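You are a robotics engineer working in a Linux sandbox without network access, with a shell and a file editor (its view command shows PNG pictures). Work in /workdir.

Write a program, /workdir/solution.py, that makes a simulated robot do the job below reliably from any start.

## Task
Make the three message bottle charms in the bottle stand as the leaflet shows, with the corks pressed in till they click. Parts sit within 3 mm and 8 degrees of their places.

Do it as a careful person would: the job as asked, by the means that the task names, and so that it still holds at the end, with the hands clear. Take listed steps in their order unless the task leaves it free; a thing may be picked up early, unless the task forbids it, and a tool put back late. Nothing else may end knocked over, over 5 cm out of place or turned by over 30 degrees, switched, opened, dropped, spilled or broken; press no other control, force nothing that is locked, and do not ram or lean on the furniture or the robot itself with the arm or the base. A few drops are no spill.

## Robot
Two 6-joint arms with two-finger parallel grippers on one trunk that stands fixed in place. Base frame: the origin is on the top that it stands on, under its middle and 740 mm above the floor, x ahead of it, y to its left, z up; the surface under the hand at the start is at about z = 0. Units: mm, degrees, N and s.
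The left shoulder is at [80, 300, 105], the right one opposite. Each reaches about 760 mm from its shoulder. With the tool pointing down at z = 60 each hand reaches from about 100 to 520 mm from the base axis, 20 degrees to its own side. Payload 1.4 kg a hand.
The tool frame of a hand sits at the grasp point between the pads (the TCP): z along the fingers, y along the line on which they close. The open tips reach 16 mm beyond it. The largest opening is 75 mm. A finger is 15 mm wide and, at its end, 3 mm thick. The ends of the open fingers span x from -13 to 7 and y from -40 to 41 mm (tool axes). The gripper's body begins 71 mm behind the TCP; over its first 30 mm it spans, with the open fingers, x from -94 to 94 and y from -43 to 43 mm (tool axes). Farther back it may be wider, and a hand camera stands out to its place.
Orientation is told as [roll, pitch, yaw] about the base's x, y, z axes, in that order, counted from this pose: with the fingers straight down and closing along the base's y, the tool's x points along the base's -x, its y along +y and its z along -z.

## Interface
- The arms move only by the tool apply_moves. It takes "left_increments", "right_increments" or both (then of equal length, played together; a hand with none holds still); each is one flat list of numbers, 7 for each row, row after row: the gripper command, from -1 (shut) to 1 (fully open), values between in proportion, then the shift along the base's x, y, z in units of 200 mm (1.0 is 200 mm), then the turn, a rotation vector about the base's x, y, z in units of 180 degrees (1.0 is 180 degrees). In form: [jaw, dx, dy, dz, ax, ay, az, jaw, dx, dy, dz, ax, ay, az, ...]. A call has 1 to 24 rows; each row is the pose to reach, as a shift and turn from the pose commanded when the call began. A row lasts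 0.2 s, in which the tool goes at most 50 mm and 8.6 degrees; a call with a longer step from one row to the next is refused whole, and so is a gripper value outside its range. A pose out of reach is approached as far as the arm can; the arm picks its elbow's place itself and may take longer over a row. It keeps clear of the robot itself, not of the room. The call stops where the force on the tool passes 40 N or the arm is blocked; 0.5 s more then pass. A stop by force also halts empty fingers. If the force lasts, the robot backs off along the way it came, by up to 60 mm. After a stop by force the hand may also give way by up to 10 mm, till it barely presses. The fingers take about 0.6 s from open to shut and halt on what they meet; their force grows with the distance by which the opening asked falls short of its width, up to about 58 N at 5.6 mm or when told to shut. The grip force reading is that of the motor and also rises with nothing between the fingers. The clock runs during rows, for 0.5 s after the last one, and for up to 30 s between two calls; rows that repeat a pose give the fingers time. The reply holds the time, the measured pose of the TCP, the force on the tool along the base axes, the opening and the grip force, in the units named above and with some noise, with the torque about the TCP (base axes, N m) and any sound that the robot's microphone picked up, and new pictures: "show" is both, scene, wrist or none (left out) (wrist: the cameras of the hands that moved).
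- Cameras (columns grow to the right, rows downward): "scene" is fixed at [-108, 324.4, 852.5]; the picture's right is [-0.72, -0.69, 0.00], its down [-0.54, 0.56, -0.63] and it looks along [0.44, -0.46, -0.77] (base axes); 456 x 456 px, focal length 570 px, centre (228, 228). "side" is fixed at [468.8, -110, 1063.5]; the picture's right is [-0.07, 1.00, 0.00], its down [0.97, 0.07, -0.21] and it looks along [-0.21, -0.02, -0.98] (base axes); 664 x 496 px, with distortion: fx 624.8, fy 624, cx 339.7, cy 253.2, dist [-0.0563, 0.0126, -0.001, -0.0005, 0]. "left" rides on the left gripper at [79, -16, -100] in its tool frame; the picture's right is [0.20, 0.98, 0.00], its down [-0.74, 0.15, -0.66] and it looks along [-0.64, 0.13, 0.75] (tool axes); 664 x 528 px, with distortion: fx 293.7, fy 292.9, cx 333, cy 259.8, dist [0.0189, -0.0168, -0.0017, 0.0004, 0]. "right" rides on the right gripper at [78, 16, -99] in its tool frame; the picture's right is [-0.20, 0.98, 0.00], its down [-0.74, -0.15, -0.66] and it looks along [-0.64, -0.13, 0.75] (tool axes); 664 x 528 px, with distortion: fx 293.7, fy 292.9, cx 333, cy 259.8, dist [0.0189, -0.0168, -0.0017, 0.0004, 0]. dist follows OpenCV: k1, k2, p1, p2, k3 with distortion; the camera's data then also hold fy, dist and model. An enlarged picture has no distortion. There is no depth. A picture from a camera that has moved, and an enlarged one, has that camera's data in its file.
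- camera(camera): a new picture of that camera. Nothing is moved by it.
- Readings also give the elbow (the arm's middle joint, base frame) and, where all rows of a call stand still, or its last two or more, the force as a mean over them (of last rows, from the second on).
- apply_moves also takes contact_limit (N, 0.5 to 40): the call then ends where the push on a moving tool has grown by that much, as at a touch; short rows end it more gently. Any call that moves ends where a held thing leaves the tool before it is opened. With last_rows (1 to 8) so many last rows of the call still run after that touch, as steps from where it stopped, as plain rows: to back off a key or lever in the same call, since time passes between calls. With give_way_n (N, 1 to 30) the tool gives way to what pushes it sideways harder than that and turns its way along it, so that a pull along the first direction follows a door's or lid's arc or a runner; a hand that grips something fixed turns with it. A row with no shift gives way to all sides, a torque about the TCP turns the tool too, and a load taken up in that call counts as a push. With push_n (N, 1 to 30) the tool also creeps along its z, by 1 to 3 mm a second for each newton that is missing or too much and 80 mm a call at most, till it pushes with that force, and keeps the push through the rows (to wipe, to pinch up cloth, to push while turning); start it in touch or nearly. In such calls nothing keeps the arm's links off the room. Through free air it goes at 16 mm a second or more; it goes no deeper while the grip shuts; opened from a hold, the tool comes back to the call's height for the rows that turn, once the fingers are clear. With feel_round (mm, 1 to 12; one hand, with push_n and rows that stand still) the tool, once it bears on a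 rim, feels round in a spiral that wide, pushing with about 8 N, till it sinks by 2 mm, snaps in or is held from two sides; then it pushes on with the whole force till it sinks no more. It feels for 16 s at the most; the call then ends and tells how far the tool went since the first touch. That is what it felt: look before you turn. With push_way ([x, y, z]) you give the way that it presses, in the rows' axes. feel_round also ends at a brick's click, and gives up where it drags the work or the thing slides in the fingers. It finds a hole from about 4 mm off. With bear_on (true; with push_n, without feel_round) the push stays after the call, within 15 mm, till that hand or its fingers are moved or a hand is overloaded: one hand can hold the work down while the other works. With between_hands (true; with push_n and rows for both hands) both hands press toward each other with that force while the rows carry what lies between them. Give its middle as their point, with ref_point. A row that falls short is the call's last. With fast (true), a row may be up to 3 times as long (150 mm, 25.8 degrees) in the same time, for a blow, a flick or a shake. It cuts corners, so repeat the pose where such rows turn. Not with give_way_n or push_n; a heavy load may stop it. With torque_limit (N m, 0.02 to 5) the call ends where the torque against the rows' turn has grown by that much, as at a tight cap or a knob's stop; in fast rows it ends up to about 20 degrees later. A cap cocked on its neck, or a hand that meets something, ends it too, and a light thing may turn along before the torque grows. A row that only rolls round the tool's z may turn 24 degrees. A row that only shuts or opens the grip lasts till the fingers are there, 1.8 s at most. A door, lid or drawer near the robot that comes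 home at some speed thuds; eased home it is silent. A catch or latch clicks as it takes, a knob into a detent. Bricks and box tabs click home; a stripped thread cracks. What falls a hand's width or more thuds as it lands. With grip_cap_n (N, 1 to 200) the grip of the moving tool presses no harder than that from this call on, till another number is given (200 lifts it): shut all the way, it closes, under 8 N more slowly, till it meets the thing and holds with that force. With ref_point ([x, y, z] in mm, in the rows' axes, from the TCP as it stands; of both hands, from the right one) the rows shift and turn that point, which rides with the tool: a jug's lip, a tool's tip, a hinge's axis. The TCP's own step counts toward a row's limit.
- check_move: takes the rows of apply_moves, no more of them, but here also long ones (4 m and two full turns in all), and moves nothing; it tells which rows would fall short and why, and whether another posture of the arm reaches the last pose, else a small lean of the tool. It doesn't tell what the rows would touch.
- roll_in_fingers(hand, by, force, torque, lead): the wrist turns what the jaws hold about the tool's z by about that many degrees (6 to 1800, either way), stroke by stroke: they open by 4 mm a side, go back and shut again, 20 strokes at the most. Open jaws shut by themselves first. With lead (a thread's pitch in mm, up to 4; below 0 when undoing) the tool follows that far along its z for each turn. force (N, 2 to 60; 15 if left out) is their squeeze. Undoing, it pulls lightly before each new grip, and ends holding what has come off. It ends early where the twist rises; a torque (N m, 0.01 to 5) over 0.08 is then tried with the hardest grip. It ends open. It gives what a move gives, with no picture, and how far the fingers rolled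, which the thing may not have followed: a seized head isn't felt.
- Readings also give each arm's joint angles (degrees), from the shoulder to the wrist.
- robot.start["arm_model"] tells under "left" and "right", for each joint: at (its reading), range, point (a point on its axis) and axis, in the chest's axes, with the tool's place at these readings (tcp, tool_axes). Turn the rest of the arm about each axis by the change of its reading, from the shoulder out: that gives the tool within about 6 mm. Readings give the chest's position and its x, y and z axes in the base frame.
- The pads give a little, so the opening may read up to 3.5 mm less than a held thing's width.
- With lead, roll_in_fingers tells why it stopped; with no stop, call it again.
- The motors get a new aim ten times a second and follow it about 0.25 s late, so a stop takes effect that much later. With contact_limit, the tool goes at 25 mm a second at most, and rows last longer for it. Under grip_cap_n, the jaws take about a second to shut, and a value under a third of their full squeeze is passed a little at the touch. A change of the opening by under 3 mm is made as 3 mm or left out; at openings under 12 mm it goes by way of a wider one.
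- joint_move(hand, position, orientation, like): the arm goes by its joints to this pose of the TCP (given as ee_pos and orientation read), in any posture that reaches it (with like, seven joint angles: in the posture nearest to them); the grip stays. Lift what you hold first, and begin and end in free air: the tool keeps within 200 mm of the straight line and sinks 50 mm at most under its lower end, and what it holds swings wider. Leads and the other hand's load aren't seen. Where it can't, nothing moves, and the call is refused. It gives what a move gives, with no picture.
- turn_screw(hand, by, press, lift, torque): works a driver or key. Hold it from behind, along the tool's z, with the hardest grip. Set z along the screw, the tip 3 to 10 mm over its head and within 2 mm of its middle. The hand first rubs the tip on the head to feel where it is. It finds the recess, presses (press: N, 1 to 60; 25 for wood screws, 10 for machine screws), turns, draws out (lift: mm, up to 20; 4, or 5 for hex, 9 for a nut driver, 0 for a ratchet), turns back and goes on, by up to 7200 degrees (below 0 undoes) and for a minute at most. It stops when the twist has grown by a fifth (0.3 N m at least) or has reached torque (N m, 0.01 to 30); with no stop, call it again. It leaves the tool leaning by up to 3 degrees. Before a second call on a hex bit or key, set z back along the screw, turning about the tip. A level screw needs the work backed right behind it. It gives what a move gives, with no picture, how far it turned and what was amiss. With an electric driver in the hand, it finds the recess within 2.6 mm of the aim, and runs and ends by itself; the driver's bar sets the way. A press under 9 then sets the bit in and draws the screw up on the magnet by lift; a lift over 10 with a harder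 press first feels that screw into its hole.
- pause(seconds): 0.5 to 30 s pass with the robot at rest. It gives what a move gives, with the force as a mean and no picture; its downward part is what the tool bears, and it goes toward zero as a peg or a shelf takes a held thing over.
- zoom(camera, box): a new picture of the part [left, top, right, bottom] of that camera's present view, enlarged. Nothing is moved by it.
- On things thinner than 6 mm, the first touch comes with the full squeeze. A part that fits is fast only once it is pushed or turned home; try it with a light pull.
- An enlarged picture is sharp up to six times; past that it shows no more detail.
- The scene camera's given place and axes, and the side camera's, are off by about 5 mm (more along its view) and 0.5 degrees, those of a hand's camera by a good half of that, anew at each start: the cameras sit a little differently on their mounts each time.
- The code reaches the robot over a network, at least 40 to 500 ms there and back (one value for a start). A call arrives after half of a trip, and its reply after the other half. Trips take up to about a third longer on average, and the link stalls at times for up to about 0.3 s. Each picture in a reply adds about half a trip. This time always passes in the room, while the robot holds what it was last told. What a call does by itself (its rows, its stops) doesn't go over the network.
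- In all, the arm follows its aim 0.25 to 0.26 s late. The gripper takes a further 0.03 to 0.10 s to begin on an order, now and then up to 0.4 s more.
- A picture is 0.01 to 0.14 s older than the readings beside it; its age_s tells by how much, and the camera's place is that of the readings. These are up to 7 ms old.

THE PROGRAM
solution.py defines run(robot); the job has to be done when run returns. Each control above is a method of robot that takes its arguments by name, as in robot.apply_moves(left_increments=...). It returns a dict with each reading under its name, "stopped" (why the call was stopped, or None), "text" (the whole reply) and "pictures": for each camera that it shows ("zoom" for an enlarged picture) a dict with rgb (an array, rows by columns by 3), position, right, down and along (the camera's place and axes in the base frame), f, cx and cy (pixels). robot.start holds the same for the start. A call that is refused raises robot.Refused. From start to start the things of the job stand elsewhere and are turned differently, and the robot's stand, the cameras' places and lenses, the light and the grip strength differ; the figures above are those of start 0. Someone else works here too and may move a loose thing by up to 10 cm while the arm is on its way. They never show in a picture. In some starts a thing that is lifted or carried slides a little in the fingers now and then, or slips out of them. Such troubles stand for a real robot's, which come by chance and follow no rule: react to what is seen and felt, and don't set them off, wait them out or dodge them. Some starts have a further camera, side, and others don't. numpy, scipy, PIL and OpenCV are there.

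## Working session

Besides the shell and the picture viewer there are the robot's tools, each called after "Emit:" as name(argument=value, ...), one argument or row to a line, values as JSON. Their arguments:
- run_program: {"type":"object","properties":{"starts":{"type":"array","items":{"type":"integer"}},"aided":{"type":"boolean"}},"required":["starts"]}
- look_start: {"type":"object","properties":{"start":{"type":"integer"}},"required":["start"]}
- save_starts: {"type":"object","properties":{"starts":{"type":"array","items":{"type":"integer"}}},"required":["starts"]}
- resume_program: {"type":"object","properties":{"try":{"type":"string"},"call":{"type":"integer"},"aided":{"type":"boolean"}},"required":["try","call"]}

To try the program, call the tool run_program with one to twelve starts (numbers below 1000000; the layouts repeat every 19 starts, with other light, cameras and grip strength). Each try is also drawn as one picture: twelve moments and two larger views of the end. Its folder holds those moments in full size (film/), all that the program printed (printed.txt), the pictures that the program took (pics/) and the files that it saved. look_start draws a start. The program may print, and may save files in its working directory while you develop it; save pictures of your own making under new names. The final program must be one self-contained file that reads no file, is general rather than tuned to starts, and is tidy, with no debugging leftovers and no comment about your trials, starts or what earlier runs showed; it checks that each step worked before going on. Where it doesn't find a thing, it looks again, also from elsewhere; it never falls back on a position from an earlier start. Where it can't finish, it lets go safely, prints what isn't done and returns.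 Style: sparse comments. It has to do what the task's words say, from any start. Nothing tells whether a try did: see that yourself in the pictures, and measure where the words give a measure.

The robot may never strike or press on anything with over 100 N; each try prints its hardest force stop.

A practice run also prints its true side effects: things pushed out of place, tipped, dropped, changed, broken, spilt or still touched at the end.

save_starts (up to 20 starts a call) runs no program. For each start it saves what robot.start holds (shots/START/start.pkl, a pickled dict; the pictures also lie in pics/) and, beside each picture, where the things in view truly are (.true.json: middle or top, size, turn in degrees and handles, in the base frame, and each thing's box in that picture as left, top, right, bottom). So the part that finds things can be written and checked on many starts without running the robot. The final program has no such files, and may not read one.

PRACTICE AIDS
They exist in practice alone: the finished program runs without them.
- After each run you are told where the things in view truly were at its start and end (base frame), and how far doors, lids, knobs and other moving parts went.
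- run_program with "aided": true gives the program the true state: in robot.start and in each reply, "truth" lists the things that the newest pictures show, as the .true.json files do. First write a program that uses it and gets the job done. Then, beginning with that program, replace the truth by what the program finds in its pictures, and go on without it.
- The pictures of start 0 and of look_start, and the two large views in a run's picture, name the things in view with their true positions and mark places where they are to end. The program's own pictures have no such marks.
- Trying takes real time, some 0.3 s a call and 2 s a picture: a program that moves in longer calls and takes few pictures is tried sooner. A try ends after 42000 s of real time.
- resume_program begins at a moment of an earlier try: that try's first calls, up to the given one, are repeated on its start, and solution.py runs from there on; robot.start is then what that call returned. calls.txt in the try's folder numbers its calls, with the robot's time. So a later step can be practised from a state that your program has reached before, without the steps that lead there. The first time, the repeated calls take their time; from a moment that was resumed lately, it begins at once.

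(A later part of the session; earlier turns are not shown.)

```bash
cd /workdir; cat src/i_job.py src/h_plan.py
```

```text
# ---------------------------------------------------------------- handling parts

SQUEEZE = {"bottle": 20, "pearl": 14, "scroll": 10, "cork": 25}
COLOURS = {"bottle": [None] * 3, "pearl": PEARLS, "scroll": SCROLLS, "cork": [None] * 3}
ENTRY = {"bottle": 12.0, "pearl": 2.0, "scroll": 16.0, "cork": 8.0}


class Job(Planner):
    """Makes the charms."""

    def pick(self, part, plan):
        arm, in_part = plan.arm, inv(part.T) @ plan.pick.tool
        self.park(self.other(arm))
        arm.set_opening(plan.pick.opening)
        self.travel(arm, arm.joints_for(above(plan.pick.tool, HOVER)))
        wide = self.look(arm)
        if not self.follow_up(part, self.zoom(arm, wide, part.place, part.reach + 12)):
            raise Trouble(f"the {part} does not show where it was")
        self.seat(part)
        self.scan(arm, wide, part.place, 130)
        tool = part.T @ in_part
        if self.room_for(arm, arm.joints_for(tool), plan.pick.opening, [part])[0] < 0:
            raise Trouble(f"no room to take the {part}")
        arm.approach(*[above(tool, by) for by in (26, 14, 6, 0)])
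        arm.set_opening(0, grip_cap_n=SQUEEZE[part.kind])
        if not -4 < arm.opening - 2 * part.radius < 2:
            raise Trouble(f"the fingers missed the {part}")
        grasp = inv(arm.tool) @ part.T
        R = DOWN if part.kind == "pearl" else along_axis(unit(grasp[:3, 2] * (1, 0, 1)), grasp[:3, :3])
        arm.held, arm.grasp = part, pose(R, grasp[:3, 3] * (1, 0, 1))
        arm.rise(above(arm.tool, HOVER))

    def measure(self, arm, slot=None):
        """Looks at the held part, and at the bottle that it is meant for."""
        part = arm.held
        if arm.opening < 2 * part.radius - 6:
            raise Trouble(f"the {part} has left the fingers")
        wide = self.look(arm)
        self.gauge(arm, self.zoom(arm, wide, move(arm.tool, arm.grasp[:3, 3]), part.reach + 14))
        if part.kind == "cork" and slot is not None:
            part.T, clear = part.eyelet(self.last_zoom)
            arm.grasp = inv(arm.tool) @ part.T

    def carry(self, arm, target, slot=None):
        """Brings the held part over a target, as measured there; gives the tool's pose at the target."""
        part = arm.held
        for k in range(4):
            aim = target()
            hold = None if aim is None else self.putting(arm, part, arm.grasp, aim)
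            if hold is None:
                break
            far, turned = gap(above(hold.tool, HOVER), arm.tool)
            if k and far < 12 and turned < 9:
                return hold.tool
            self.travel(arm, arm.joints_for(above(hold.tool, HOVER)))
            self.measure(arm, slot)
        raise Trouble(f"the {part} sits badly in the fingers")

    def let_go(self, arm):
        part, tool = arm.held, arm.tool
        part.T, part.P = tool @ arm.grasp, spread(1.0, 2.0)
        arm.set_opening(2 * part.radius + 8)
        arm.held = None
        arm.rise(above(tool, HOVER))

    def set_down(self, arm, target):
        part = arm.held
        tool = self.carry(arm, lambda: target)
        arm.approach(*[above(tool, by) for by in (20, 9, 4)])
        arm.line(tool, 3.0)
        self.let_go(arm)
        if not self.follow_up(part, self.zoom(arm, self.look(arm), part.place, part.reach + 12)):
            raise Trouble(f"the {part} did not stay as it was set down")
        self.seat(part)

    def insert(self, arm, slot):
        part = arm.held

        def target():
            along = self.estimate["stand"][2] + np.array([0, 180.0])
            return self.in_stand(part, arm.grasp, slot, along if part.kind == "cork" else None)

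        tool = self.carry(arm, target, slot)
        goal = tool @ arm.grasp
        arm.approach(*[shift(EZ * (ENTRY[part.kind] + by)) @ tool for by in (16, 9)])
        self.measure(arm, slot)
        tool = goal @ inv(arm.grasp)
        arm.approach(*[shift(EZ * (ENTRY[part.kind] + by)) @ tool for by in (5, 2)])
        if part.kind == "cork":
            self.press(arm, tool)
        else:
            arm.line(tool, 2.5)
        self.let_go(arm)
        part.home, self.installed[part.kind, slot] = slot, part
        if part.kind != "bottle":
            z = {"pearl": -19.5, "scroll": 2.0, "cork": 35.0}[part.kind]
            part.T = self.installed["bottle", slot].T @ shift(EZ * z)
        view = self.zoom(arm, self.look(arm), self.hole(slot) + EZ * 38, 50)
        if self.follow_up(part, view):
            if part.kind == "bottle":
                self.seat(part)

    def press(self, arm, tool):
        arm.set_opening(0, grip_cap_n=200)
        for up in (8, 6, 4, 3, 2, 1, 0, -1, -2, -4, -6, -8, -10, -12):
            if arm.follow([arm.joints_for(shift(EZ * up + arm.lead) @ tool)] * 3):
                break
            say("press", up, (arm.tool[:3, 3] - tool[:3, 3]).round(2), arm.force)
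            if "click" in arm.reply["text"] or arm.force[2] > 33:
                say(arm.reply)
                break
        self.zoom(arm, self.look(arm), tool[:3, 3], 30)

    def install(self, kind, slot):
        colour = COLOURS[kind][slot]
        loose = [part for part in self.parts if (part.kind, part.colour) == (kind, colour) and part.home is None]
        if not loose:
            self.survey([colour or kind], self.last_seen)
            raise Trouble(f"no loose {colour or ''} {kind} was known")
        part = min(loose, key=lambda part: norm(part.place - self.hole(slot)) - 300 * part.axis[2])
        self.inspect(part)
        for _ in range(4):
            plan = self.plan(part, slot)
            if plan is None:
                raise Trouble(f"no way to take the {part}")
            self.pick(part, plan)
            if plan.target is None:
                return self.insert(plan.arm, slot)
            self.set_down(plan.arm, plan.target)
        raise Trouble(f"the {part} did not get to the stand")


# ---------------------------------------------------------------- choosing grasps

# With their costs: where along its axis a part is held, and where on the pads.
ALONG = {"bottle": {19: 0, 8: 5, -3: 9, -12: 14, -20: 22}, "cork": {0: 0}, "scroll": {10: 0, 0: 14}, "pearl": {0: 0}}
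PADS = {(0, 8): 0, (0, 10): 1, (0, 12): 3, (2, 12): 5, (-2, 12): 5, (0, 13.5): 8, (3, 13): 10, (-3, 13): 10}
LEANS = (0, 10, 20, 30, 36, 40, 44, 48, 52, 56, 64, 76, 90)
SPINS = turn(EZ, np.arange(0, 360, 7.5))
RIM, HOVER = STAND_FLOOR + 58, 42.0

Hold = collections.namedtuple("Hold", "cost tool opening")
Target = collections.namedtuple("Target", "poses costs touched final")
Plan = collections.namedtuple("Plan", "cost arm pick target")


def above(tool, by):
    """Tool poses moved as nearly upward as the gap between the fingers allows."""
    across = tool[..., :3, 1]
    return shift(by * unit(EZ - across * across[..., 2:])) @ tool


def ease(q):
    """Degrees left to a joint limit or to the stretched arm."""
    return np.minimum(slack(q), np.nan_to_num(0.6 * (q[..., 2] + 70), nan=-99.0))


def grasps(part):
    """Poses of a part in the tool's frame: (cost, lean, place along its axis, pose)."""
    for lean in sorted({*LEANS, *np.negative(LEANS)}, key=abs):
        for along, dear in ALONG[part.kind].items():
            for (x, z), shallow in PADS.items():
                R = tool_frame(0, lean)
                if x == 0 or lean != 0:
                    yield dear + shallow, lean, along, inv(pose(R, EZ * along - R @ (x, 0, z)))


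class Planner(Watch):
    """Chooses how a part is taken and where it is put next."""

    def hole(self, slot):
        return move(self.estimate.place("stand"), (HOLES[slot], 0, STAND_FLOOR))

    def best_hold(self, arm, tools, costs, openings, skip, below=np.inf):
        """The cheapest of some tool poses that the arm reaches with room to spare, if it costs less than below."""
        costs = costs + 0.4 * np.degrees(np.abs(np.arcsin(tools[:, 2, 1].clip(-1, 1))))
        keep = (tools[:, 2, 2] < -0.3) & (np.abs(tools[:, 2, 1]) < 0.4) & (costs < below)
        tools, costs = tools[keep], costs[keep]
        if not len(tools):
            return None
        q = arm.joints_for(tools)
        spare = np.minimum(ease(q), ease(arm.joints_for(above(tools, HOVER + 8))) + 2)
        costs = costs + 0.5 * np.maximum(15 - spare, 0) + 0.02 * np.abs(q[:, 3:] - (60, 0, 0)).sum(1)
        if arm.held is not None:
            costs = costs + np.minimum(1.5 * np.abs(q - arm.joints_for(above(arm.tool, -HOVER))).max(1), 12)
        order = [k for k in np.argsort(np.nan_to_num(costs, nan=999)) if spare[k] > 3]
        best = None
        for start in range(0, len(order), 24):
            chunk = np.array([k for k in order[start:start + 24] if costs[k] < below])
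            if not len(chunk):
                break
            for extra, opening in enumerate(openings):
                rough = chunk[self.room_for(arm, q[chunk], opening, skip, fine=False) > 0.8]
                if len(rough):
                    room = self.room_for(arm, q[rough], opening, skip)
                    touch = np.maximum(-self.cloth.distance(move(tools[rough], hand_points(round(opening), False)).reshape(-1, 3)), 0)
                    total = (costs[rough] + 4 * extra + 2 * np.clip(5 - room, 0, 5) ** 1.7 + 999 * (room < 0.8)
                             + 3 * touch.reshape(len(rough), -1).max(1))
                    if total.min() < min(below, 999):
                        below = total.min()
                        best = Hold(below, tools[rough[total.argmin()]], opening)
        return best

    def taking(self, arm, part, grasp, below=np.inf):
        tools = part.T @ pose(SPINS) @ inv(grasp)
        return self.best_hold(arm, tools, np.zeros(len(tools)), [2 * part.radius + 14, 2 * part.radius + 7], [part], below)

    def putting(self, arm, part, grasp, target, below=np.inf):
        return self.best_hold(arm, target.poses @ inv(grasp), target.costs, [2 * part.radius + 8], [part, *target.touched], below)

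    def in_stand(self, part, grasp, slot, yaws=None):
        """The target at which a held part is let go in the stand, if this grasp allows one."""
        spins = SPINS if yaws is None else turn(EZ, yaws)
        tips = move(inv(grasp), hand_points(round(2 * part.radius), False)[:, :3])
        tips = tips[norm(tips[:, :2]) < 26, 2].min()
        if part.kind == "bottle":
            place, fits, touched = self.hole(slot) + EZ * 29, tips > -13, []
        else:
            bottle = self.installed["bottle", slot]
            z = {"pearl": 1.2 - tips, "scroll": max(2.0 - tips, -1.0), "cork": 6.0}[part.kind]
            fits = {"pearl": True, "scroll": z < 8, "cork": tips > (-3.1 if yaws is None else -5.6) and angle(grasp[:3, 2], -EZ) < 9}[part.kind]
            place, touched = move(bottle.T, EZ * 29) + EZ * z, [other for other in self.parts if other.home == slot]
        return Target(pose(spins, place), np.zeros(len(spins)), touched, True) if fits else None

    def free_spots(self, part, size):
        """Level places in the right arm's easy reach with so much free room, and their costs."""
        right = self.arms["right"].base[:3, 3]
        pts = [grid(np.arange(160, 480, 24), np.arange(-640, 120, 24), [0])]
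        if size < 15:
            pts += [move(self.estimate.place("bottle board"), grid([-28, 28], [-50, 60], [0]))]
        pts = np.vstack(pts)
        pts = pts[np.abs(norm(pts - right) - 305) < 125]
        pts[:, 2] = self.ground(pts)
        ring = bearing(np.arange(0, 360, 30.0))
        level = np.all([self.ground(pts + r * d) == pts[:, 2] for d in ring for r in (size / 2, size)], axis=0)
        around = np.array([pts + (size + 8) * d + EZ * 8 for d in ring] + [pts + EZ * 8])
        pts = pts[level & (self.distance(around, [part], cloth=-10.0).min(0) > 7.5)]
        crowd = np.min([norm((pts - other.place)[:, :2]) - other.reach for other in self.parts if other is not part] + [np.full(len(pts), 99)], axis=0)
        stand = box_distance(move(inv(self.estimate.place("stand")), pts), 0, 84, 30, 99)
        keep = (crowd > 24) & (stand > 35)
        costs = (0.2 * np.maximum(50 - crowd, 0) + 0.01 * norm(pts - part.place) + 0.01 * norm(pts - self.hole(1))
                 + 0.08 * np.maximum(norm(pts - right) - 380, 0))
        return pts[keep], costs[keep]

    def upright_at(self, part, pts, costs):
        poses = pose(SPINS[::2], (pts + EZ * part.depth(EZ))[:, None])
        return Target(poses.reshape(-1, 4, 4), np.repeat(costs, len(SPINS[::2])), [], False)

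    def search(self, part, options, below=np.inf):
        """The cheapest plan; options gives for a grasp the pairs (cost, target) at which it may end."""
        rows = [(cost + extra, grasp, target) for cost, lean, along, grasp in grasps(part) for extra, target in options(lean, along, grasp)]
        best, picks = None, {}
        for cost, grasp, target in sorted(rows, key=lambda row: row[0]):
            for arm in self.arms.values():
                base = cost + 3 * (arm.hand == "left")
                if base >= below or norm(part.place - arm.base[:3, 3]) > 720:
                    continue
                key = (arm.hand, grasp.tobytes())
                if key not in picks:
                    picks[key] = self.taking(arm, part, grasp, below - base)
                if picks[key] is not None:
                    held = upright_pearl(grasp) if part.kind == "pearl" else grasp
                    put = self.putting(arm, part, held, target, below - base - picks[key].cost)
                    if put is not None:
                        below = base + picks[key].cost + put.cost
                        best = Plan(below, arm, picks[key], None if target.final else target)
        return best

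    def plan(self, part, slot, relay=True):
        """Straight into the stand if that is easy, else upright to a free spot, else laid down with a better heading."""
        standing = part.kind == "pearl" or part.axis[2] > 0.98
        stage = self.upright_at(part, *self.free_spots(part, 11))

        def options(lean, along, grasp):
            if abs(lean) > 56 or (standing and abs(lean) > 40):
                return []
            home = self.in_stand(part, upright_pearl(grasp) if part.kind == "pearl" else grasp, slot)
            tilt = 0.15 * abs(lean) if standing else 0.0
            return [(tilt + 0.5 * max(abs(lean) - 15, 0), home)] * (home is not None) + [(tilt + 30, stage)]

        best = self.search(part, options)
        if relay and not standing and (best is None or best.cost > 75):
            best = self.relay(part, slot, np.inf if best is None else best.cost) or best
        return best

    def relay(self, part, slot, below):
        """A plan that lays a part down where it is easier to stand it up."""
        pts, costs = self.free_spots(part, part.reach + 8)
        order = np.argsort(costs + 0.05 * np.abs(pts[:, 1] + 60) - 0.5 * pts[:, 2])
        here = part.T
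        for k in order[:4]:
            toward = heading(self.arms["right"].base[:3, 3] - pts[k])
            for yaw in (0, 90, -90, 180):
                axis = bearing(toward + yaw)
                part.T = there = pose(along_axis(axis), pts[k] + EZ * part.depth(axis))
                try:
                    after = self.plan(part, slot, relay=False)
                finally:
                    part.T = here
                if after is not None and after.cost + 30 < below:
                    target = Target(there @ pose(SPINS), np.zeros(len(SPINS)), [], False)
                    first = self.search(part, lambda lean, along, grasp: [(0.1 * (90 - abs(lean)), target)], below - after.cost - 15)
                    if first is not None:
                        return first
        return None


def upright_pearl(grasp):
    """A pearl has no axis of its own, so the tool's is taken."""
    return pose(DOWN, grasp[:3, 3])
```

```bash
cd /workdir; cat src/e_arm.py src/f_cell.py
```

```text
# ---------------------------------------------------------------- arms

def slab(*sections):
    """Corners of a solid given by sections (z, x from, x to, y from, y to)."""
    return np.array([(x, y, z) for z, x0, x1, y0, y1 in sections for x in (x0, x1) for y in (y0, y1)], float)


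def skin(corners, step):
    """Points along the edges and across the faces of a solid of two sections."""
    a, b, c = (np.linspace(0, 1, int(norm(corners[k] - corners[0]) / step) + 2) for k in (4, 2, 1))
    t = grid(a, b, c)
    t = t[((t == 0) | (t == 1)).any(1)]
    weights = np.prod([np.where(grid([0, 1], [0, 1], [0, 1])[:, k], t[:, k:k + 1], 1 - t[:, k:k + 1]) for k in range(3)], axis=0)
    return weights @ corners


# A finger's sections, with y counted outward from its pad.
FINGER = [(16, -6, 6.5, 0, 3), (6, -15.5, 7, 0, 5), (-10, -30.5, 7, 0, 8.5), (-34, -54, 7.5, 0, 19), (-52, -95, 8, 0, 27), (-68, -96, 8, 0, 27)]
BODY = [slab((-64, -94, 8, -43, 43), (-86, -94, 8, -43, 43)), slab((-86, -90, -14, -28, 28), (-175, -72, -14, -28, 28))]
FULL_OPENING = 75.0
PARKED = np.array([0, -25, -5, 75, 0, 0.0])


def fingers(opening):
    solids = [slab(a, b) + (0, opening / 2, 0) for a, b in zip(FINGER, FINGER[1:])]
    return solids + [solid * (1, -1, 1) for solid in solids]


@functools.lru_cache(None)
def hand_points(opening, fine):
    if not fine:
        return np.unique(np.vstack(fingers(opening) + BODY), axis=0)
    return np.unique(np.vstack([skin(solid, 5 if solid[:, 2].min() >= -20 else 14) for solid in fingers(opening)]
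                               + [skin(solid, 20) for solid in BODY]).round(1), axis=0)


# Balls on the wrist and the forearm, as (link, centre with all joints at zero, radius).
ARM_BALLS = ([(3, (339, 0, z), 42) for z in (470, 500)] + [(3, (300, 0, 440), 42), (2, (265, 0, 429), 48)]
             + [(2, (x, 0, 429), 38) for x in (80, 140, 200)] + [(2, (20, 0, 369), 60)])
UPPER_BALLS = [(1, (20, 0, z), 42) for z in (170, 235, 300)] + [(0, (10, 0, z), 52) for z in (40, 100)]


class Arm:
    """One arm: its commands, its readings, and the true poses behind them."""

    def __init__(self, robot, hand, estimate):
        self.robot, self.hand, self.estimate = robot, hand, estimate
        self.side = 1 if hand == "left" else -1
        self.base = shift((60, 300 * self.side, 0))
        self.reply, self.jaw, self.lash, self.travelled = robot.start, 1.0, 0.0, 0.0
        self.command = read_pose(robot.start, hand)
        self.q = ik(inv(self.base) @ self.command)
        self.mount = inv(self.command) @ View(robot.start["pictures"][hand]).told
        block = self.mount[:3, 3] + (4, 0, -10)
        ball = 20 * unit(grid(*[(-1, 0, 1)] * 3))
        self.camera_points = np.vstack([block + ball, np.linspace(block, (-10, block[1], -125), 6)])
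        self.gains, self.tints = np.ones(3, np.float32), []
        self.held, self.grasp, self.lead = None, np.eye(4), np.zeros(3)

    @property
    def errors(self):
        return self.estimate[self.hand]

    @property
    def opening(self):
        return self.reply[self.hand + "_gripper_width"]

    @property
    def force(self):
        return np.array(self.reply.get(self.hand + "_mean force", self.reply[self.hand + "_ft_force"]))

    def foot(self, errors):
        return self.base @ nudge(errors[ERROR["foot"]])

    def true_pose(self, q, errors=None, torque=None):
        errors = self.errors if errors is None else errors
        q = q + joint_error(errors, loads(q) if torque is None else torque, self.lash)
        return self.foot(errors) @ fk(q) @ nudge(errors[ERROR["drift"]])

    def joints_for(self, T):
        """The readings at which the tool truly stands at T."""
        errors = self.errors
        q = ik(inv(self.foot(errors)) @ T @ inv(nudge(errors[ERROR["drift"]])))
        return q - joint_error(errors, loads(q - errors[ERROR["offset"]]), self.lash)

    @property
    def tool(self):
        return self.true_pose(self.q)

    @property
    def lens(self):
        """The camera's pose in the tool's frame."""
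        return nudge(self.errors[ERROR["mount"]]) @ self.mount

    def shape(self, q, opening, fine=True):
        """Points and radii that cover the hand and the forearm, for many sets of joint angles."""
        own = np.vstack([hand_points(round(opening), fine), self.camera_points])
        frames = [self.foot(self.errors) @ T for T in links(q + joint_error(self.errors, loads(q), 0.0))]
        pts = [move(frames[5] @ TOOL, own)] + [move(frames[k], [centre]) for k, centre, _ in ARM_BALLS]
        spare = np.clip((10 - own[:, 2]) * 0.035, 0, 3)
        return np.concatenate(pts, axis=1), np.r_[spare, [ball[2] for ball in ARM_BALLS]]

    def parked(self, which):
        frames = links(PARKED)
        return [(move(self.base @ frames[k], centre), radius) for k, centre, radius in which]

    def note(self, reply):
        self.reply = reply
        self.arrive(ik(inv(self.base) @ read_pose(reply, self.hand)))

    def arrive(self, q):
        if np.isfinite(q).all():
            self.lash = float(np.clip(self.lash + (q[0] - self.q[0]) / 0.08, -1, 1))
            self.travelled += np.abs(q - self.q).max()
            self.q = q

    def follow(self, path, jaws=None, **options):
        """Plays rows of joint angles; gives the reason if the robot stopped them."""
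        poses = self.base @ fk(np.array(path))
        jaws = [self.jaw] * len(poses) if jaws is None else jaws
        for k in range(0, len(poses), 24):
            rows = [[jaw, *(T[:3, 3] - self.command[:3, 3]) / 200, *rotvec(T[:3, :3] @ self.command[:3, :3].T) / 180]
                    for jaw, T in zip(jaws[k:k + 24], poses[k:k + 24])]
            reply = self.robot.apply_moves(**{self.hand + "_increments": np.ravel(rows).tolist()}, **options)
            self.command, self.jaw = poses[k + len(rows) - 1], jaws[k + len(rows) - 1]
            if not reply["stopped"]:
                for q in path[k:k + len(rows)]:
                    if abs(q[0] - self.q[0]) > 0.5:
                        self.arrive(q)
            self.note(reply)
            if reply["stopped"]:
                self.command = read_pose(reply, self.hand)
                return reply["stopped"]
        return None

    @property
    def aim(self):
        """The joint angles that are commanded."""
        return ik(inv(self.base) @ self.command)

    def straight(self, T, step):
        """Joint angles along a straight line to a true pose."""
        A = self.true_pose(self.aim)
        far, turned = gap(A, T)
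        n = int(max(far / step, turned / min(7.0, step / 2))) + 1
        return self.joints_for(np.array([blend(A, T, (k + 1) / n) for k in range(n)]))

    def line(self, T, step=15.0, **options):
        """A straight move to a true pose; gives the reason if it was stopped."""
        path = self.straight(shift(self.lead) @ T, step)
        if slack(path).min() < -1:
            raise Trouble("a straight move is out of reach")
        return self.follow([*path, path[-1]], **options)

    def approach(self, *poses, step=10.0):
        """Goes through poses in free air, and learns on the way how far the tool trails its command."""
        for T in poses:
            stopped = self.line(T, step)
            if stopped:
                raise Trouble(f"the {self.hand} arm was stopped: {stopped}")
            point = EZ * 12 if self.held is None else self.grasp[:3, 3]
            self.lead = np.clip(self.lead + 0.65 * (move(T, point) - move(self.tool, point)), -3, 3)

    def rise(self, T):
        self.lead = np.zeros(3)
        self.approach(T)
        self.lead = np.zeros(3)

    def swing(self, stops):
        """Goes through sets of joint angles, in rows as long as are allowed."""
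        path, q, self.lead = [], self.aim, np.zeros(3)
        for goal in stops:
            n = 1
            while True:
                steps = np.linspace(q, goal, n + 1)
                poses = fk(steps)
                if all(far < 38 and turned < 7.8 for far, turned in map(gap, poses, poses[1:])):
                    break
                n += 1
            path += list(steps[1:])
            q = goal
        stopped = self.follow(path + [q])
        if stopped:
            raise Trouble(f"the {self.hand} arm was stopped: {stopped}")
        far, turned = gap(self.command, read_pose(self.reply, self.hand))
        if far > 3 or turned > 1.5:
            self.command = read_pose(self.reply, self.hand)

    def set_opening(self, mm, rows=2, **options):
        jaw = float(np.clip(2 * mm / FULL_OPENING - 1, -1, 1))
        self.follow([self.aim] * rows, [jaw] * rows, **options)

    def balance(self, view):
        """Sets the camera's colours so that the boards' felt is neutral."""
        for name in set(view.matched) - {"stand"}:
            own = grid(np.arange(-100, 101, 10), [-110, -90, 0, 10, 110], [FELT_Z])
            uv = view.pixels(move(self.estimate.place(name), own))
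            felt = sample(view.rgb, uv)[view.sees(uv)] + 1
            self.tints += list(felt[:, 1:2] / felt)
        if self.tints:
            view.gains = self.gains = np.median(self.tints, axis=0).astype(np.float32)

    def mask(self, view):
        T = view.T @ inv(self.lens)
        for solid in fingers(self.opening) + BODY:
            view.hide(move(T, solid), 1.0)

    def picture(self):
        """A wide picture, and the camera's pose as a function of this arm's errors."""
        view = View(self.robot.camera(camera=self.hand)["pictures"][self.hand])
        q = ik(inv(self.base) @ view.told @ inv(self.mount))
        torque = loads(q)
        self.estimate.age(self.hand, self.travelled)
        self.travelled = 0.0

        def camera(errors):
            return self.true_pose(q, errors, torque) @ nudge(errors[ERROR["mount"]]) @ self.mount

        view.T = camera(self.errors)
        self.mask(view)
        return view, camera

    def enlarge(self, wide, pts, most=6.0):
        """An enlarged picture round some points of a wide one."""
        uv = wide.pixels(pts)
        half = np.clip(((uv.max(0) - uv.min(0)) / wide.size).max(), 1 / most, 1) * (wide.size - 1) / 2
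        middle = np.clip((uv.max(0) + uv.min(0)) / 2, half, wide.size - 1 - half)
        box = np.round(np.r_[middle - half, middle + half]).astype(int).tolist()
        view = View(self.robot.zoom(camera=self.hand, box=box)["pictures"]["zoom"])
        view.T, view.gains = wide.T @ inv(wide.told) @ view.told, self.gains
        self.mask(view)
        return view


# ---------------------------------------------------------------- finding ways

RINGS = grid([-75, -25, 25, 75], [-50], [FELT_Z + 7])
# The table's far, left and right edges from the stand; walls or furniture may rise there.
TABLE = (425, 672, -640)


def outside(d):
    """Distance from a box, given the distances from its pairs of faces."""
    return norm(np.maximum(d, 0)) + np.minimum(d.max(-1), 0)


def box_distance(own, y, a, b, top):
    return outside(np.stack([np.abs(own[..., 0]) - a, np.abs(own[..., 1] - y) - b, own[..., 2] - top], axis=-1))


class Cell:
    """Both arms and what stands round them."""

    def __init__(self, robot):
        self.robot, self.estimate = robot, Estimate()
        self.arms = {hand: Arm(robot, hand, self.estimate) for hand in ("right", "left")}
        self.leaflet, self.parts, self.cloth = None, [], Cloth()
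        self.random = np.random.default_rng(0)

    def other(self, arm):
        return self.arms["left" if arm.hand == "right" else "right"]

    def ground(self, pts):
        """Height of the table, board or rack under some points."""
        z = np.zeros(np.shape(pts)[:-1])
        for name, place in self.estimate.places().items():
            x, y, _ = np.moveaxis(move(inv(place), pts), -1, 0)
            for middle, a, b, top in fixture_boxes(name) + [(0, *FELT, FELT_Z)] * (name != "stand"):
                z = np.maximum(z, top * ((np.abs(x) < a) & (np.abs(y - middle) < b)))
        return z

    def behind_leaflet(self, pts):
        x, y, z = np.moveaxis(move(inv(self.leaflet), pts), -1, 0)
        return -outside(np.stack([np.abs(x) - 214, 0.45 * z - 0.89 * y - 1, z - 270], axis=-1))

    def distance(self, pts, skip=(), cloth=12.0):
        """Distance from points to the nearest thing on the table; the fabric may be entered by some mm."""
        shape, pts = pts.shape[:-1], pts.reshape(-1, 3)
        d = np.minimum(pts[:, 2], norm(pts[:, :2] - (10, 0)) - 65)
        if self.leaflet is None:
            limits = [d, pts[:, 2] - 80, 0.9 * (400 - pts[:, 0]) + 0.45 * pts[:, 2], 380 - pts[:, 1], 840 + pts[:, 1]]
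            return np.min(limits, axis=0).reshape(shape)
        x, y = (pts[:, :2] - self.estimate["stand"][:2]).T
        d = np.min([d, -self.behind_leaflet(pts), TABLE[0] - x, TABLE[1] - y, y - TABLE[2]], axis=0)
        low = pts[:, 2] < 115
        near, e = pts[low], d[low]
        e = np.minimum(e, self.cloth.distance(near) + cloth)
        for name, place in self.estimate.places().items():
            own = move(inv(place), near)
            close = (own[:, 2] < 65) & (np.abs(own[:, :2]).max(1) < 175)
            gaps = [box_distance(own[close], *box) for box in fixture_boxes(name)]
            if name == "scroll board":
                gaps += [norm(own[close] - ring) - 10 for ring in RINGS]
            e[close] = np.minimum(e[close], np.min(gaps, axis=0))
        for part in self.parts:
            if part not in skip:
                close = np.flatnonzero(np.abs(near[:, 1] - part.place[1]) < part.reach + 45)
                close = close[np.abs(near[close] - part.place).max(1) < part.reach + 45]
                if len(close):
                    e[close] = np.minimum(e[close], part.distance(near[close]))
        d[low] = e
        return d.reshape(shape)

    def room_for(self, arm, q, opening, skip=(), fine=True, **options):
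        """Free room round the arm at each set of joint angles; far below zero where they are out of range."""
        q = np.asarray(q).reshape(-1, 6)
        room = np.full(len(q), -99.0)
        balls = self.other(arm).parked(ARM_BALLS + UPPER_BALLS + [(5, (440, 0, 410), 115)]) + arm.parked(UPPER_BALLS[3:])
        for chunk in np.array_split(np.flatnonzero(slack(q) > 0), len(q) // 200 + 1):
            if len(chunk):
                pts, radii = arm.shape(q[chunk], opening, fine)
                d = (self.distance(pts, skip, **options) - radii).min(1)
                pts, radii = arm.shape(q[chunk], opening, False)
                for centre, radius in balls:
                    d = np.minimum(d, (norm(pts - centre) - radii).min(1) - radius - 5)
                room[chunk] = np.minimum(d, self.room_from_itself(arm, q[chunk]))
        return room

    @staticmethod
    def room_from_itself(arm, q):
        frames = links(q)
        hand = move(frames[5] @ TOOL, np.vstack([arm.camera_points[:27], BODY[0], [(0, 0, 16)]]))
        own = [(k, centre, radius) for k, centre, radius in ARM_BALLS + UPPER_BALLS if k in (1, 2)]
        return np.min([norm(hand - move(frames[k], [centre])).min(1) - radius - 6 for k, centre, radius in own], axis=0)

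    def way(self, arm, goal):
        """Sets of joint angles to go through, clear of everything."""
        start, skip = arm.aim, [arm.held]

        def room(q):
            free = self.room_for(arm, q, arm.opening, skip)
            if arm.held is not None:
                free = np.minimum(free, self.distance(move(arm.true_pose(q) @ arm.grasp, arm.held.points()), skip).min(1))
            return free

        ends = room(np.array([start, goal]))

        def clear(stops):
            q = np.vstack([np.linspace(a, b, int(np.abs(a - b).max() / 2.0) + 2) for a, b in zip([start] + stops, stops)])
            tips = arm.true_pose(q)[:, :3, 3]
            need = [min(end, 15) - 0.5 + 0.12 * np.maximum(np.abs(q - q[k]).max(1) * 2, norm(tips - tips[k]))
                    for end, k in zip(ends, (0, -1))]
            lowest = np.minimum(*[min(tips[k, 2], 95) - 8 + 0.6 * norm(tips - tips[k]) for k in (0, -1)])
            return (tips[:, 2] > np.minimum(lowest, 100)).all() and (room(q) >= np.minimum(np.minimum(*need), 22)).all()

        def raised(q, by):
            T = arm.true_pose(q)
            for inward in (0, 0.5, 1.0):
                back = unit((arm.base[:3, 3] - T[:3, 3]) * (1, 1, 0)) * by * inward
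                up = np.clip(arm.joints_for(shift(EZ * by + back) @ T), LOW + 1, HIGH - 1)
                if np.isfinite(up).all():
                    return up
            return q

        tries = [[goal]] + [[raised(start, a), raised(goal, b), goal] for a, b in ((30, 30), (70, 70), (0, 110), (110, 0), (120, 120))]
        for k in range(60):
            if k < len(tries):
                stops = tries[k]
            else:
                middle = np.clip((start + goal) / 2 + self.random.normal((0, -15, -10, 0, 0, 0), 18), LOW + 1, HIGH - 1)
                stops = [raised(start, self.random.uniform(10, 90)), middle, raised(goal, self.random.uniform(10, 90)), goal]
            if clear(stops):
                return stops
        return None

    def travel(self, arm, goal):
        stops = self.way(arm, goal) if slack(goal) > 0 else None
        if stops is None:
            raise Trouble(f"no free way for the {arm.hand} arm")
        arm.swing(stops)

    def park(self, arm):
        if np.abs(arm.q - PARKED).max() > 3:
            self.travel(arm, PARKED)

    def look(self, arm):
        """A wide picture whose pose is fitted to the fixtures."""
        view, camera = arm.picture()
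        if arm.held is not None:
            view.hide(move(arm.tool @ arm.grasp, arm.held.points()), 3.0)
        view.matched, lost = self.estimate.update(view, arm.hand, camera)
        for name in RACKS:
            if name in lost or (name not in self.estimate.known and (name != "stand" or view.matched)):
                if self.estimate.find(view, arm.hand, camera, name):
                    view.matched.append(name)
        arm.balance(view)
        return view

    def viewpoints(self, arm, target, distance, slant=0.0, unlike=(), across=None):
        """Joint angles from which the hand's camera has a point in plain view, best first."""
        rays = np.array([-turn(EZ, b) @ turn(EY, a) @ EZ for a in range(0, 61, 10) for b in range(0, 360, 30 if a else 360)])
        rolls = turn(EZ, np.arange(0, 360, 15.0))
        sight = unit(arm.lens[:3, :3] @ (0, -0.42, 1))
        frames, costs = [], []
        for ray in rays:
            R = along_axis(ray) @ rolls @ along_axis(sight).T
            frames.append(pose(R, np.asarray(target) - ray * distance - R @ arm.lens[:3, 3]))
            cost = abs(angle(ray, -EZ) - slant) + (0 if across is None else max(40 - angle(ray, across), 0))
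            if self.leaflet is not None:
                line = target - ray * np.arange(16, distance, 5.0)[:, None]
                own = [part for part in self.parts if part.distance(np.asarray(target)) < 3]
                cost += 4 * np.clip(9 - self.distance(line, own, cloth=6.0).min(), 0, 15)
            costs.append(cost)
        q = arm.joints_for(np.concatenate(frames))
        cost = np.repeat(costs, len(rolls)) + 0.08 * np.abs(q - arm.q).max(1)
        for seen in unlike:
            cost += 0.5 * np.maximum(70 - np.abs(q - seen).max(1), 0)
        q, cost = q[slack(q) > 2], cost[slack(q) > 2]
        q = q[np.argsort(cost)[:300]]
        return q[self.room_for(arm, q, arm.opening, fine=False) > 25]

    def look_at(self, arm, target, distance, **options):
        self.park(self.other(arm))
        for q in self.viewpoints(arm, target, distance, **options)[:4]:
            stops = self.way(arm, q)
            if stops is not None:
                arm.swing(stops)
                return self.look(arm)
        return None

    def map_room(self):
        """Finds the boards, the stand and the leaflet, and calibrates both arms on them."""
        views = []
        tours = {"right": [(320, -480), (300, -250), (360, -20), (340, -400), (300, -200), (330, -600)],
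                 "left": [(340, 40), (380, 120), (320, -40), (360, 20)]}
        for hand, targets in tours.items():
            arm, used = self.arms[hand], []
            for k, target in enumerate(targets * 2):
                if k >= len(targets) and len(self.estimate.known) == len(RACKS):
                    break
                view = self.look_at(arm, np.array([*target, 0.0]), 370 if k < 3 else 300, slant=10 * (k % 3), unlike=used)
                used.append(arm.q)
                if view is not None and view.matched:
                    views.append(view)
        missing = set(RACKS) - self.estimate.known
        if missing:
            raise Trouble("not found: " + ", ".join(missing))
        self.leaflet = find_leaflet(views, self.estimate.places())
        for view in views:
            self.cloth.carve(view)
```

```bash
cd /workdir; cat src/g_sight.py src/x_dev.py src/x_exp.py src/x_restore.py src/x_res.py
```

```text
# ---------------------------------------------------------------- keeping track of parts

COUNTS = {"bottle": 3, "cork": 3, **{colour: 1 for colour in CHROMA}}
LEVELS = (STAND_TOP, 20.0, 18.0, FELT_Z, 0.0)


def new_part(look):
    kind = "pearl" if look in PEARLS else "scroll" if look in CHROMA else look
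    return Part(kind, look if look in CHROMA else None, np.eye(4))


def off_ray(view, point, other):
    """Distance of a point from the line of sight to another."""
    return norm(np.cross(unit(other - view.eye), point - view.eye))


class Watch(Cell):
    """Finds the loose parts and keeps their poses up to date."""

    def __init__(self, robot):
        super().__init__(robot)
        self.rejected, self.last_seen, self.installed = [], None, {}

    def missing(self):
        return [look for look, count in COUNTS.items() if sum(part.look == look for part in self.parts) < count]

    def zoom(self, arm, wide, point, half):
        self.last_zoom = arm.enlarge(wide, point + half * bearing(np.arange(0, 360, 30.0)) @ along_axis(point - wide.eye).T)
        return self.last_zoom

    def resting(self, part, view, point, axis, along=0.0):
        """The pose of a part that rests on something, with one point of its axis in the line of sight to a point."""
        ray = unit(point - view.eye)
        for level in LEVELS:
            place = view.eye + ray * (level + part.depth(axis) + along * axis[2] - view.eye[2]) / ray[2] - along * axis
            if self.ground(place) > level - 0.6:
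                break
        return pose(along_axis(axis), place)

    def holes(self):
        """The mouth, radius and floor height of every hole."""
        return [(move(place, (x, y, top)), radius, STAND_FLOOR if name == "stand" else BOARD[2])
                for name, place in self.estimate.places().items() for y, _, _, top, xs, radius in RACKS[name] for x in xs]

    def seat(self, part):
        """Uses that a part stands or lies on a level face, where its fitted pose agrees with that."""
        def impose(k, error, doubt):
            gain = part.P @ k / (k @ part.P @ k + doubt ** 2)
            part.T, part.P = shifted(part.T, gain * error), part.P - np.outer(gain, k @ part.P)

        ends = self.ground(move(part.T, np.outer([-0.7, 0, 0.7], EZ * part.reach)))
        if abs(part.axis[2]) > 0.993:
            for k in (0, 1):
                impose(np.eye(6)[3 + k], np.degrees(np.cross(part.axis, EZ * np.sign(part.axis[2]))[k]), 0.05)
        elif abs(part.axis[2]) < 0.09 and np.ptp(ends) < 1:
            impose(np.r_[0, 0, 0, unit(np.cross(EZ, part.axis))], np.degrees(part.axis[2]), 0.3)
        pts = move(part.T, part.points())
        low = pts[pts[:, 2] < pts[:, 2].min() + 1.0].mean(0)
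        heights = list(self.ground(low + grid([-3, 3], [-3, 3], [0])) + part.depth(part.axis))
        for mouth, radius, floor in self.holes():
            if norm((part.place - mouth)[:2]) < 6 and part.axis[2] > 0.99:
                heights += [floor + part.depth(EZ)] if radius > part.radius else [mouth[2] + 6] * (part.kind == "cork")
        error = min(np.array(heights) - part.place[2], key=abs)
        if abs(error) < 1.5 + 3 * math.sqrt(part.P[2, 2]):
            impose(np.eye(6)[2], error, 0.25)

    def identify(self, arm, wide, look, point, direction):
        """Takes an enlarged picture of a spotted place; gives the part that is there, if any."""
        part = new_part(look)
        if direction is EZ:
            poses = [self.resting(part, wide, point, EZ, 29.0)]
        else:
            across = None if direction is None else np.cross(direction, point - wide.eye)
            poses = [self.resting(part, wide, point, axis) for axis in part.axes(across)]
        reach = 18 if part.kind == "bottle" and direction is not EZ else 8
        scores, places = part.slide(wide, poses, reach)
        if scores.max() < 0.25:
            return None
        view = self.zoom(arm, wide, places[scores.argmax()], part.reach + 18)
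        quality, part.T, part.P = part.locate([view], poses, reach, spread(5, 8))
        if not part.plausible(view, part.T, quality) or any(other.distance(part.place) < 0 for other in self.parts):
            return None
        part.score, part.view = quality, view
        self.seat(part)
        return part

    def scan(self, arm, wide, middle, half):
        """Adds the parts that a wide picture shows round a point and that are not known yet."""
        self.cloth.carve(wide)
        holes = [mouth for mouth, _, _ in self.holes()]
        for strength, look, point, direction in spot(wide, COUNTS, middle, half):
            wanted = look in self.missing()
            known = [part for part in self.parts if part.look == look or part.home is not None or not wanted]
            line = point + unit(wide.eye - point) * np.arange(-25, 90, 4.0)[:, None]
            if (any(part.distance(line).min() < 5 for part in known) or self.behind_leaflet(point) > 3
                    or (look == "cork" and min(off_ray(wide, hole, point) for hole in holes) < 9)
                    or (not wanted and strength < (0.62 if look == "cork" else 0.48))
                    or sum(look == name and norm(point - at) < 12 for name, at in self.rejected) >= (3 if wanted else 1)):
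                continue
            part = self.identify(arm, wide, look, point, direction)
            if part is None:
                self.rejected.append((look, point))
            else:
                self.parts.append(part)

    def survey(self, wanted, near=None):
        """Looks over the table, beginning near a point, till the wanted parts are found."""
        stand = self.estimate.place("stand")
        stops = [("right", (300, 40)), ("right", (120, 100)), ("right", (-100, 100)), ("left", (-200, 60)), ("left", (-380, 130)),
                 ("right", (420, 120)), ("right", (380, -40)), ("right", (150, -60)), ("right", (0, 170)), ("right", (-120, -60)),
                 ("left", (-380, -30)), ("left", (-250, 200))]
        stops = [(self.arms[hand], move(stand, (*at, 0))) for hand, at in stops]
        if near is not None:
            stops = [(self.nearest_arm(near), near * (1, 1, 0))] + sorted(stops, key=lambda stop: norm(stop[1] - near))
        for k, (arm, target) in enumerate(stops * 2):
            if not set(wanted) & set(self.missing()) and (near is not None or k >= 5):
                return
            wide = self.look_at(arm, target, 330 if k < len(stops) else 270, slant=30 if k < len(stops) else 12)
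            if wide is not None:
                self.scan(arm, wide, wide.eye, 420)

    def nearest_arm(self, point):
        return min(self.arms.values(), key=lambda arm: norm(point - arm.base[:3, 3]) + 60 * arm.side)

    def inspect(self, part):
        """Fits a part afresh in a close picture, together with its last one; forgets it if it isn't there."""
        for slant in (28, 42, 12):
            for arm in (self.nearest_arm(part.place), self.other(self.nearest_arm(part.place))):
                wide = self.look_at(arm, part.place, 200, slant=slant, across=part.place - part.view.eye)
                if wide is not None:
                    break
            else:
                continue
            view = self.zoom(arm, wide, part.place, part.reach + 16)
            axes = part.axes()
            if part.kind == "bottle":
                axes = axes[(np.abs(axes @ part.axis) > 0.92) | (axes[:, 2] == 1)]
            poses = [part.T] + [pose(along_axis(axis, part.T[:3, :3]), part.place) for axis in axes]
            quality, T, P = part.locate([part.view, view], poses, 9, spread(4, 8))
            if part.plausible(view, T, quality):
                part.T, part.P, part.score, part.view = T, P, quality, view
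                self.seat(part)
                self.scan(arm, wide, part.place, 130)
                return
            if quality < 0.35 and slant != 28:
                break
        self.forget(part)
        raise Trouble(f"the {part} is no longer where it was")

    def forget(self, part):
        self.parts.remove(part)
        self.rejected, self.last_seen = [], part.place

    def follow_up(self, part, view, reach=5):
        """Corrects a part's pose by one more picture; tells whether it is still there."""
        start = pose(part.T[:3, :3], part.slide(view, [part.T], reach)[1][0])
        share, T, P = part.fit(view, part.T, part.P + spread(0.8, 1.0), start)
        quality = (share + part.slide(view, [T], 1)[0][0]) / 2
        if quality < 0.4:
            return False
        part.T, part.P, part.view = T, P, view
        return True

    def gauge(self, arm, view):
        """Measures how the held part sits between the fingers."""
        part, tool = arm.held, view.T @ inv(arm.lens)
        pad, part.shaded = shift((0, 0, 10)), True
        turns = [0] if part.kind == "pearl" else [0, *np.arange(-90, -1, 5.0), *np.arange(5, 91, 5.0)]
        poses = [tool @ pad @ pose(turn(EY, a)) @ inv(pad) @ arm.grasp for a in turns]
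        scores, places = part.slide(view, poses, 9)
        likely = dict.fromkeys([0, *np.argsort(0.002 * np.abs(turns) - scores)[:3]])
        axes, quality, T = np.kron(np.eye(2), tool[:3, :3]), 0.0, None
        for k, start in [(0, poses[0])] + [(k, pose(poses[k][:3, :3], places[k])) for k in likely]:
            slid = max(0.8, norm(start[:3, 3] - poses[k][:3, 3]))
            share, fitted, _ = part.fit(view, poses[k], axes @ spread((slid, 0.6, slid), (1.0, 4, 1.0)) @ axes.T, start)
            score = (share + part.slide(view, [fitted], 1)[0][0]) / 2
            if score > quality + 0.02:
                quality, T = score, fitted
        part.shaded = False
        if quality < 0.3:
            raise Trouble(f"the {part} does not show in the fingers")
        part.T, arm.grasp = T, inv(tool) @ T
        return quality


import pickle, time, traceback
np.set_printoptions(precision=2, suppress=True, linewidth=200)
DEV = dict(views=[], robot=None, n=0, k=-1, things=[], fits=[], t0=time.time())
LOGF = open('log.txt', 'w')
def say(*a):
    print('[%d %ds]' % (DEV['n'], time.time() - DEV['t0']), *a, file=LOGF, flush=True)
def note_truth(truth):
    if isinstance(truth, dict): truth = truth.get('things') or sum([v.get('things', v) if isinstance(v, dict) else v for v in truth.values()], [])
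    DEV['truth'] = truth
    for t in truth:
        many = t['name'] in ('charm bottle', 'cork stopper')
        DEV['things'] = [o for o in DEV['things'] if o['name'] != t['name'] or (many and norm(np.subtract(o['centre'], t['centre'])) > 15)] + [t]
class Spy:
    def __init__(s, robot):
        s._r = robot; s.start = robot.start; s.Refused = robot.Refused
        if robot.start.get('truth'): note_truth(robot.start['truth'])
    def __getattr__(s, name):
        f = getattr(s._r, name)
        def call(**kw):
            r = f(**kw); DEV['n'] += 1
            if r.get('pictures'): DEV['pic'] = list(r['pictures'].values())[0]; DEV['k'] += len(r['pictures'])
            if r.get('truth'): note_truth(r['truth'])
            if r.get('stopped'): say('STOP', r['stopped'])
            for l in r['text'].split('\n'):
                if l.split(':')[0].split('_')[0] not in ('clock', 'left', 'right', 'chest position', 'chest axes') and name not in ('camera', 'zoom') and l.strip() and 'joints allow' not in l: say('TEXT', l[:300])
            return r
        return call
def keep(view, arm, tag):
    view.k = len(DEV['views'])
    DEV['views'].append(dict(n=DEV['n'], k=DEV['k'], things=list(DEV['things']), leaflet=DEV.get('leaflet'), tag=tag, hand=arm.hand, pic={k: v for k, v in DEV['pic'].items() if k != 'rgb'}, T=view.T.copy(), lens=arm.lens,
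        opening=arm.opening, places=arm.estimate.places(), truth=DEV.get('truth'), q=arm.q.copy(), tool=arm.tool, gains=view.gains, grasp=arm.grasp.copy() if arm.held else None))
def after(cls, name):
    def wrap_(g):
        f = getattr(cls, name)
        def h(*a, **k):
            t = time.time(); r = f(*a, **k); DEV['dt'] = time.time() - t; g(r, *a, **k); return r
        setattr(cls, name, h)
    return wrap_
_look = Cell.look
def look(self, arm):
    before = arm.tool @ arm.lens; DEV['leaflet'] = self.leaflet; DEV['cell'] = self
    v = _look(self, arm); keep(v, arm, 'wide')
    say('look', 'v%d' % v.k, arm.hand, arm.q.round(), [m[:2] for m in v.matched], 'inno', np.array(gap(before, v.T)))
    return v
Cell.look = look
@after(Arm, 'enlarge')
def _(v, self, *a, **k): keep(v, self, 'zoom')
def true_of(part, T):
    cell = DEV['cell']; word = {'cork': 'stopper'}.get(part.kind, part.kind)
    ts = [t for t in DEV.get('truth') or [] if t['name'].endswith(word) and t['name'].startswith(part.colour or '')]
    if not ts: return ''
    G = gauge(cell); t = min(ts, key=lambda t: norm(move(G, t['centre']) - T[:3, 3]))
    return 'err %s tilt %.0f/%s' % ((T[:3, 3] - move(G, t['centre'])).round(1), angle(T[:3, 2], EZ), t['tilt'])
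def gauge(cell):
    A = []; B = []
    for t in DEV['things']:
        for n in RACKS:
            if n.split()[0] in t['name'] and n.split()[-1] in t['name'] and (n == 'stand') == ('stand' in t['name']):
                A.append(t['centre'][:2]); B.append(cell.estimate[n][:2])
    if not A: return np.eye(4)
    A, B = np.array(A), np.array(B); a, b = A - A.mean(0), B - B.mean(0)
    th = np.degrees(np.arctan2((a[:, 0] * b[:, 1] - a[:, 1] * b[:, 0]).sum(), (a * b).sum()))
    return flat(*B.mean(0), th) @ flat(*-A.mean(0), 0)
def fitted(tag, part, view, T, text):
    DEV['fits'].append(dict(tag=tag, kind=part.kind, colour=part.colour, view=view.k, T=T.copy(), text=text, n=DEV['n']))
    say(tag, 'f%d' % (len(DEV['fits']) - 1), part, T[:3, 3].round(1), T[:3, 2].round(2), text, true_of(part, T))
@after(Part, 'plausible')
def _(r, part, view, T, quality): fitted('seen' if r else 'NOT', part, view, T, 'q%.2f c%.2f m%.3f k%.1f' % (quality, *part.colouring(view, T), part.marks(view, T)))
@after(Watch, 'follow_up')
def _(r, self, part, view, *a, **k): fitted('follow' if r else 'NOFOLLOW', part, view, part.T, '')
@after(Watch, 'gauge')
def _(r, self, arm, view): fitted('gauge', arm.held, view, arm.held.T, 'q%.2f at %s ax %s' % (r, arm.grasp[:3, 3].round(1), arm.grasp[:3, 2].round(2)))
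@after(Watch, 'seat')
def _(r, self, part): say('   seated', part.place.round(1), true_of(part, part.T))
@after(Arm, 'line')
def _(r, arm, T, step=15.0, **k): say('  line', arm.hand, 'left', (arm.tool[:3, 3] - T[:3, 3]).round(2), '%.2f' % gap(arm.tool, T)[1], 'F', arm.force.round(1), 'w', arm.opening)
@after(Arm, 'set_opening')
def _(r, arm, mm, *a, **k): say('  jaw', mm, k, arm.opening, arm.reply[arm.hand + '_grasp_force'])
@after(Part, 'eyelet')
def _(r, part, view): say('  eyelet', heading(r[0][:3, 0]).round(1), '%.2f' % r[1])
_plan = Planner.plan
def plan(self, part, slot, relay=True):
    t = time.time(); p = _plan(self, part, slot, relay)
    if relay:
        if p is None: say('PLAN', part, 'NONE'); snapshot(self, 'noplan%d' % DEV['n'])
        else:
            g = inv(p.pick.tool) @ part.T
            say('PLAN', part, part.place.round(), part.axis.round(2), p.arm.hand, 'home' if p.target is None else 'up' if p.target.poses[0][2, 2] > .9 else 'relay', 'cost %.0f' % p.cost, 'at', g[:3, 3].round(1), 'lean %.0f' % np.degrees(np.arctan2(-g[0, 2], -g[2, 2])), 'open', p.pick.opening, '%.0fs' % (time.time() - t))
    return p
Planner.plan = plan
def snapshot(cell, name):
    parts = [dict(p.__dict__, view=p.view.k if p.view is not None else None) for p in cell.parts]
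    pickle.dump(dict(parts=parts, x=cell.estimate.x, P=cell.estimate.P, leaflet=cell.leaflet, pro=cell.cloth.pro.astype(np.int16), con=cell.cloth.con.astype(np.int16), n=DEV['n'], held={h: cell.parts.index(a.held) if a.held in cell.parts else None for h, a in cell.arms.items()},
        arms={h: {k: v for k, v in a.__dict__.items() if k not in ('robot', 'estimate', 'held', 'reply')} for h, a in cell.arms.items()}), open(name + '.pkl', 'wb'))
def finish():
    pickle.dump(DEV['views'], open('views.pkl', 'wb')); pickle.dump(DEV['fits'], open('fits.pkl', 'wb'))

def run(robot):
    robot=Spy(robot)
    try:
        cell=Job(robot); cell.map_room()
        cell.survey(COUNTS)
        say('missing',cell.missing()); snapshot(cell,'state')
        for kind in ('bottle','pearl','scroll','cork'):
            for slot in (1,):
                try:
                    cell.install(kind,slot); say('DONE',kind,slot); snapshot(cell,'s_%s%d'%(kind,slot))
                except Trouble as e:
                    say('TROUBLE',e); print('TROUBLE',e)
                    if any(a.held for a in cell.arms.values()) or kind=='bottle': raise
    except Exception:
        say(traceback.format_exc()); print('CRASH')
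    finish()

def restore(folder, name, robot=None):
    import pickle, glob, os
    S = pickle.load(open(f'{folder}/{name}.pkl', 'rb'))
    V = pickle.load(open(f'{folder}/views.pkl', 'rb'))
    files = [f for f in sorted(glob.glob(f'{folder}/pics/*.png')) if not os.path.basename(f).startswith('000')]
    def view(k):
        if k is None: return None
        d = V[k]; v = View(dict(d['pic'], rgb=cv2.imread(files[d['k']])[..., ::-1])); v.T = d['T']; v.gains = np.float32(d['gains']); v.k = k
        for s in fingers(d['opening']) + BODY: v.hide(move(v.T @ inv(d['lens']), s), 1)
        return v
    class R: start = pickle.load(open('/workdir/shots/1/start.pkl', 'rb'))
    cell = Job(R); cell.robot = robot
    cell.estimate.x, cell.estimate.P, cell.estimate.known = S['x'], S['P'], set(RACKS)
    cell.leaflet = S['leaflet']; cell.cloth.pro, cell.cloth.con = S['pro'].astype(float), S['con'].astype(float)
    for d in S['parts']:
        p = Part(d['kind'], d['colour'], d['T']); p.__dict__.update(d); p.view = view(d['view']); cell.parts.append(p)
        if p.home is not None: cell.installed[p.kind, p.home] = p
    for h, a in cell.arms.items():
        a.__dict__.update(S['arms'][h]); a.robot = robot
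        a.reply = dict(R.start, **{h + '_gripper_width': (a.jaw + 1) * 37.5})
        if S.get('held', {}).get(h) is not None: a.held = cell.parts[S['held'][h]]
    cell.n = S['n']
    return cell

def run(robot):
    robot=Spy(robot)
    try:
        cell=restore('/workdir/runs/014_start23','s_scroll1',robot); DEV['cell']=cell
        for h,a in cell.arms.items(): a.reply=dict(a.reply,**robot.start)
        cell.install('cork',1); say('DONE')
    except Exception:
        say(traceback.format_exc()); print('CRASH')
    finish()
```

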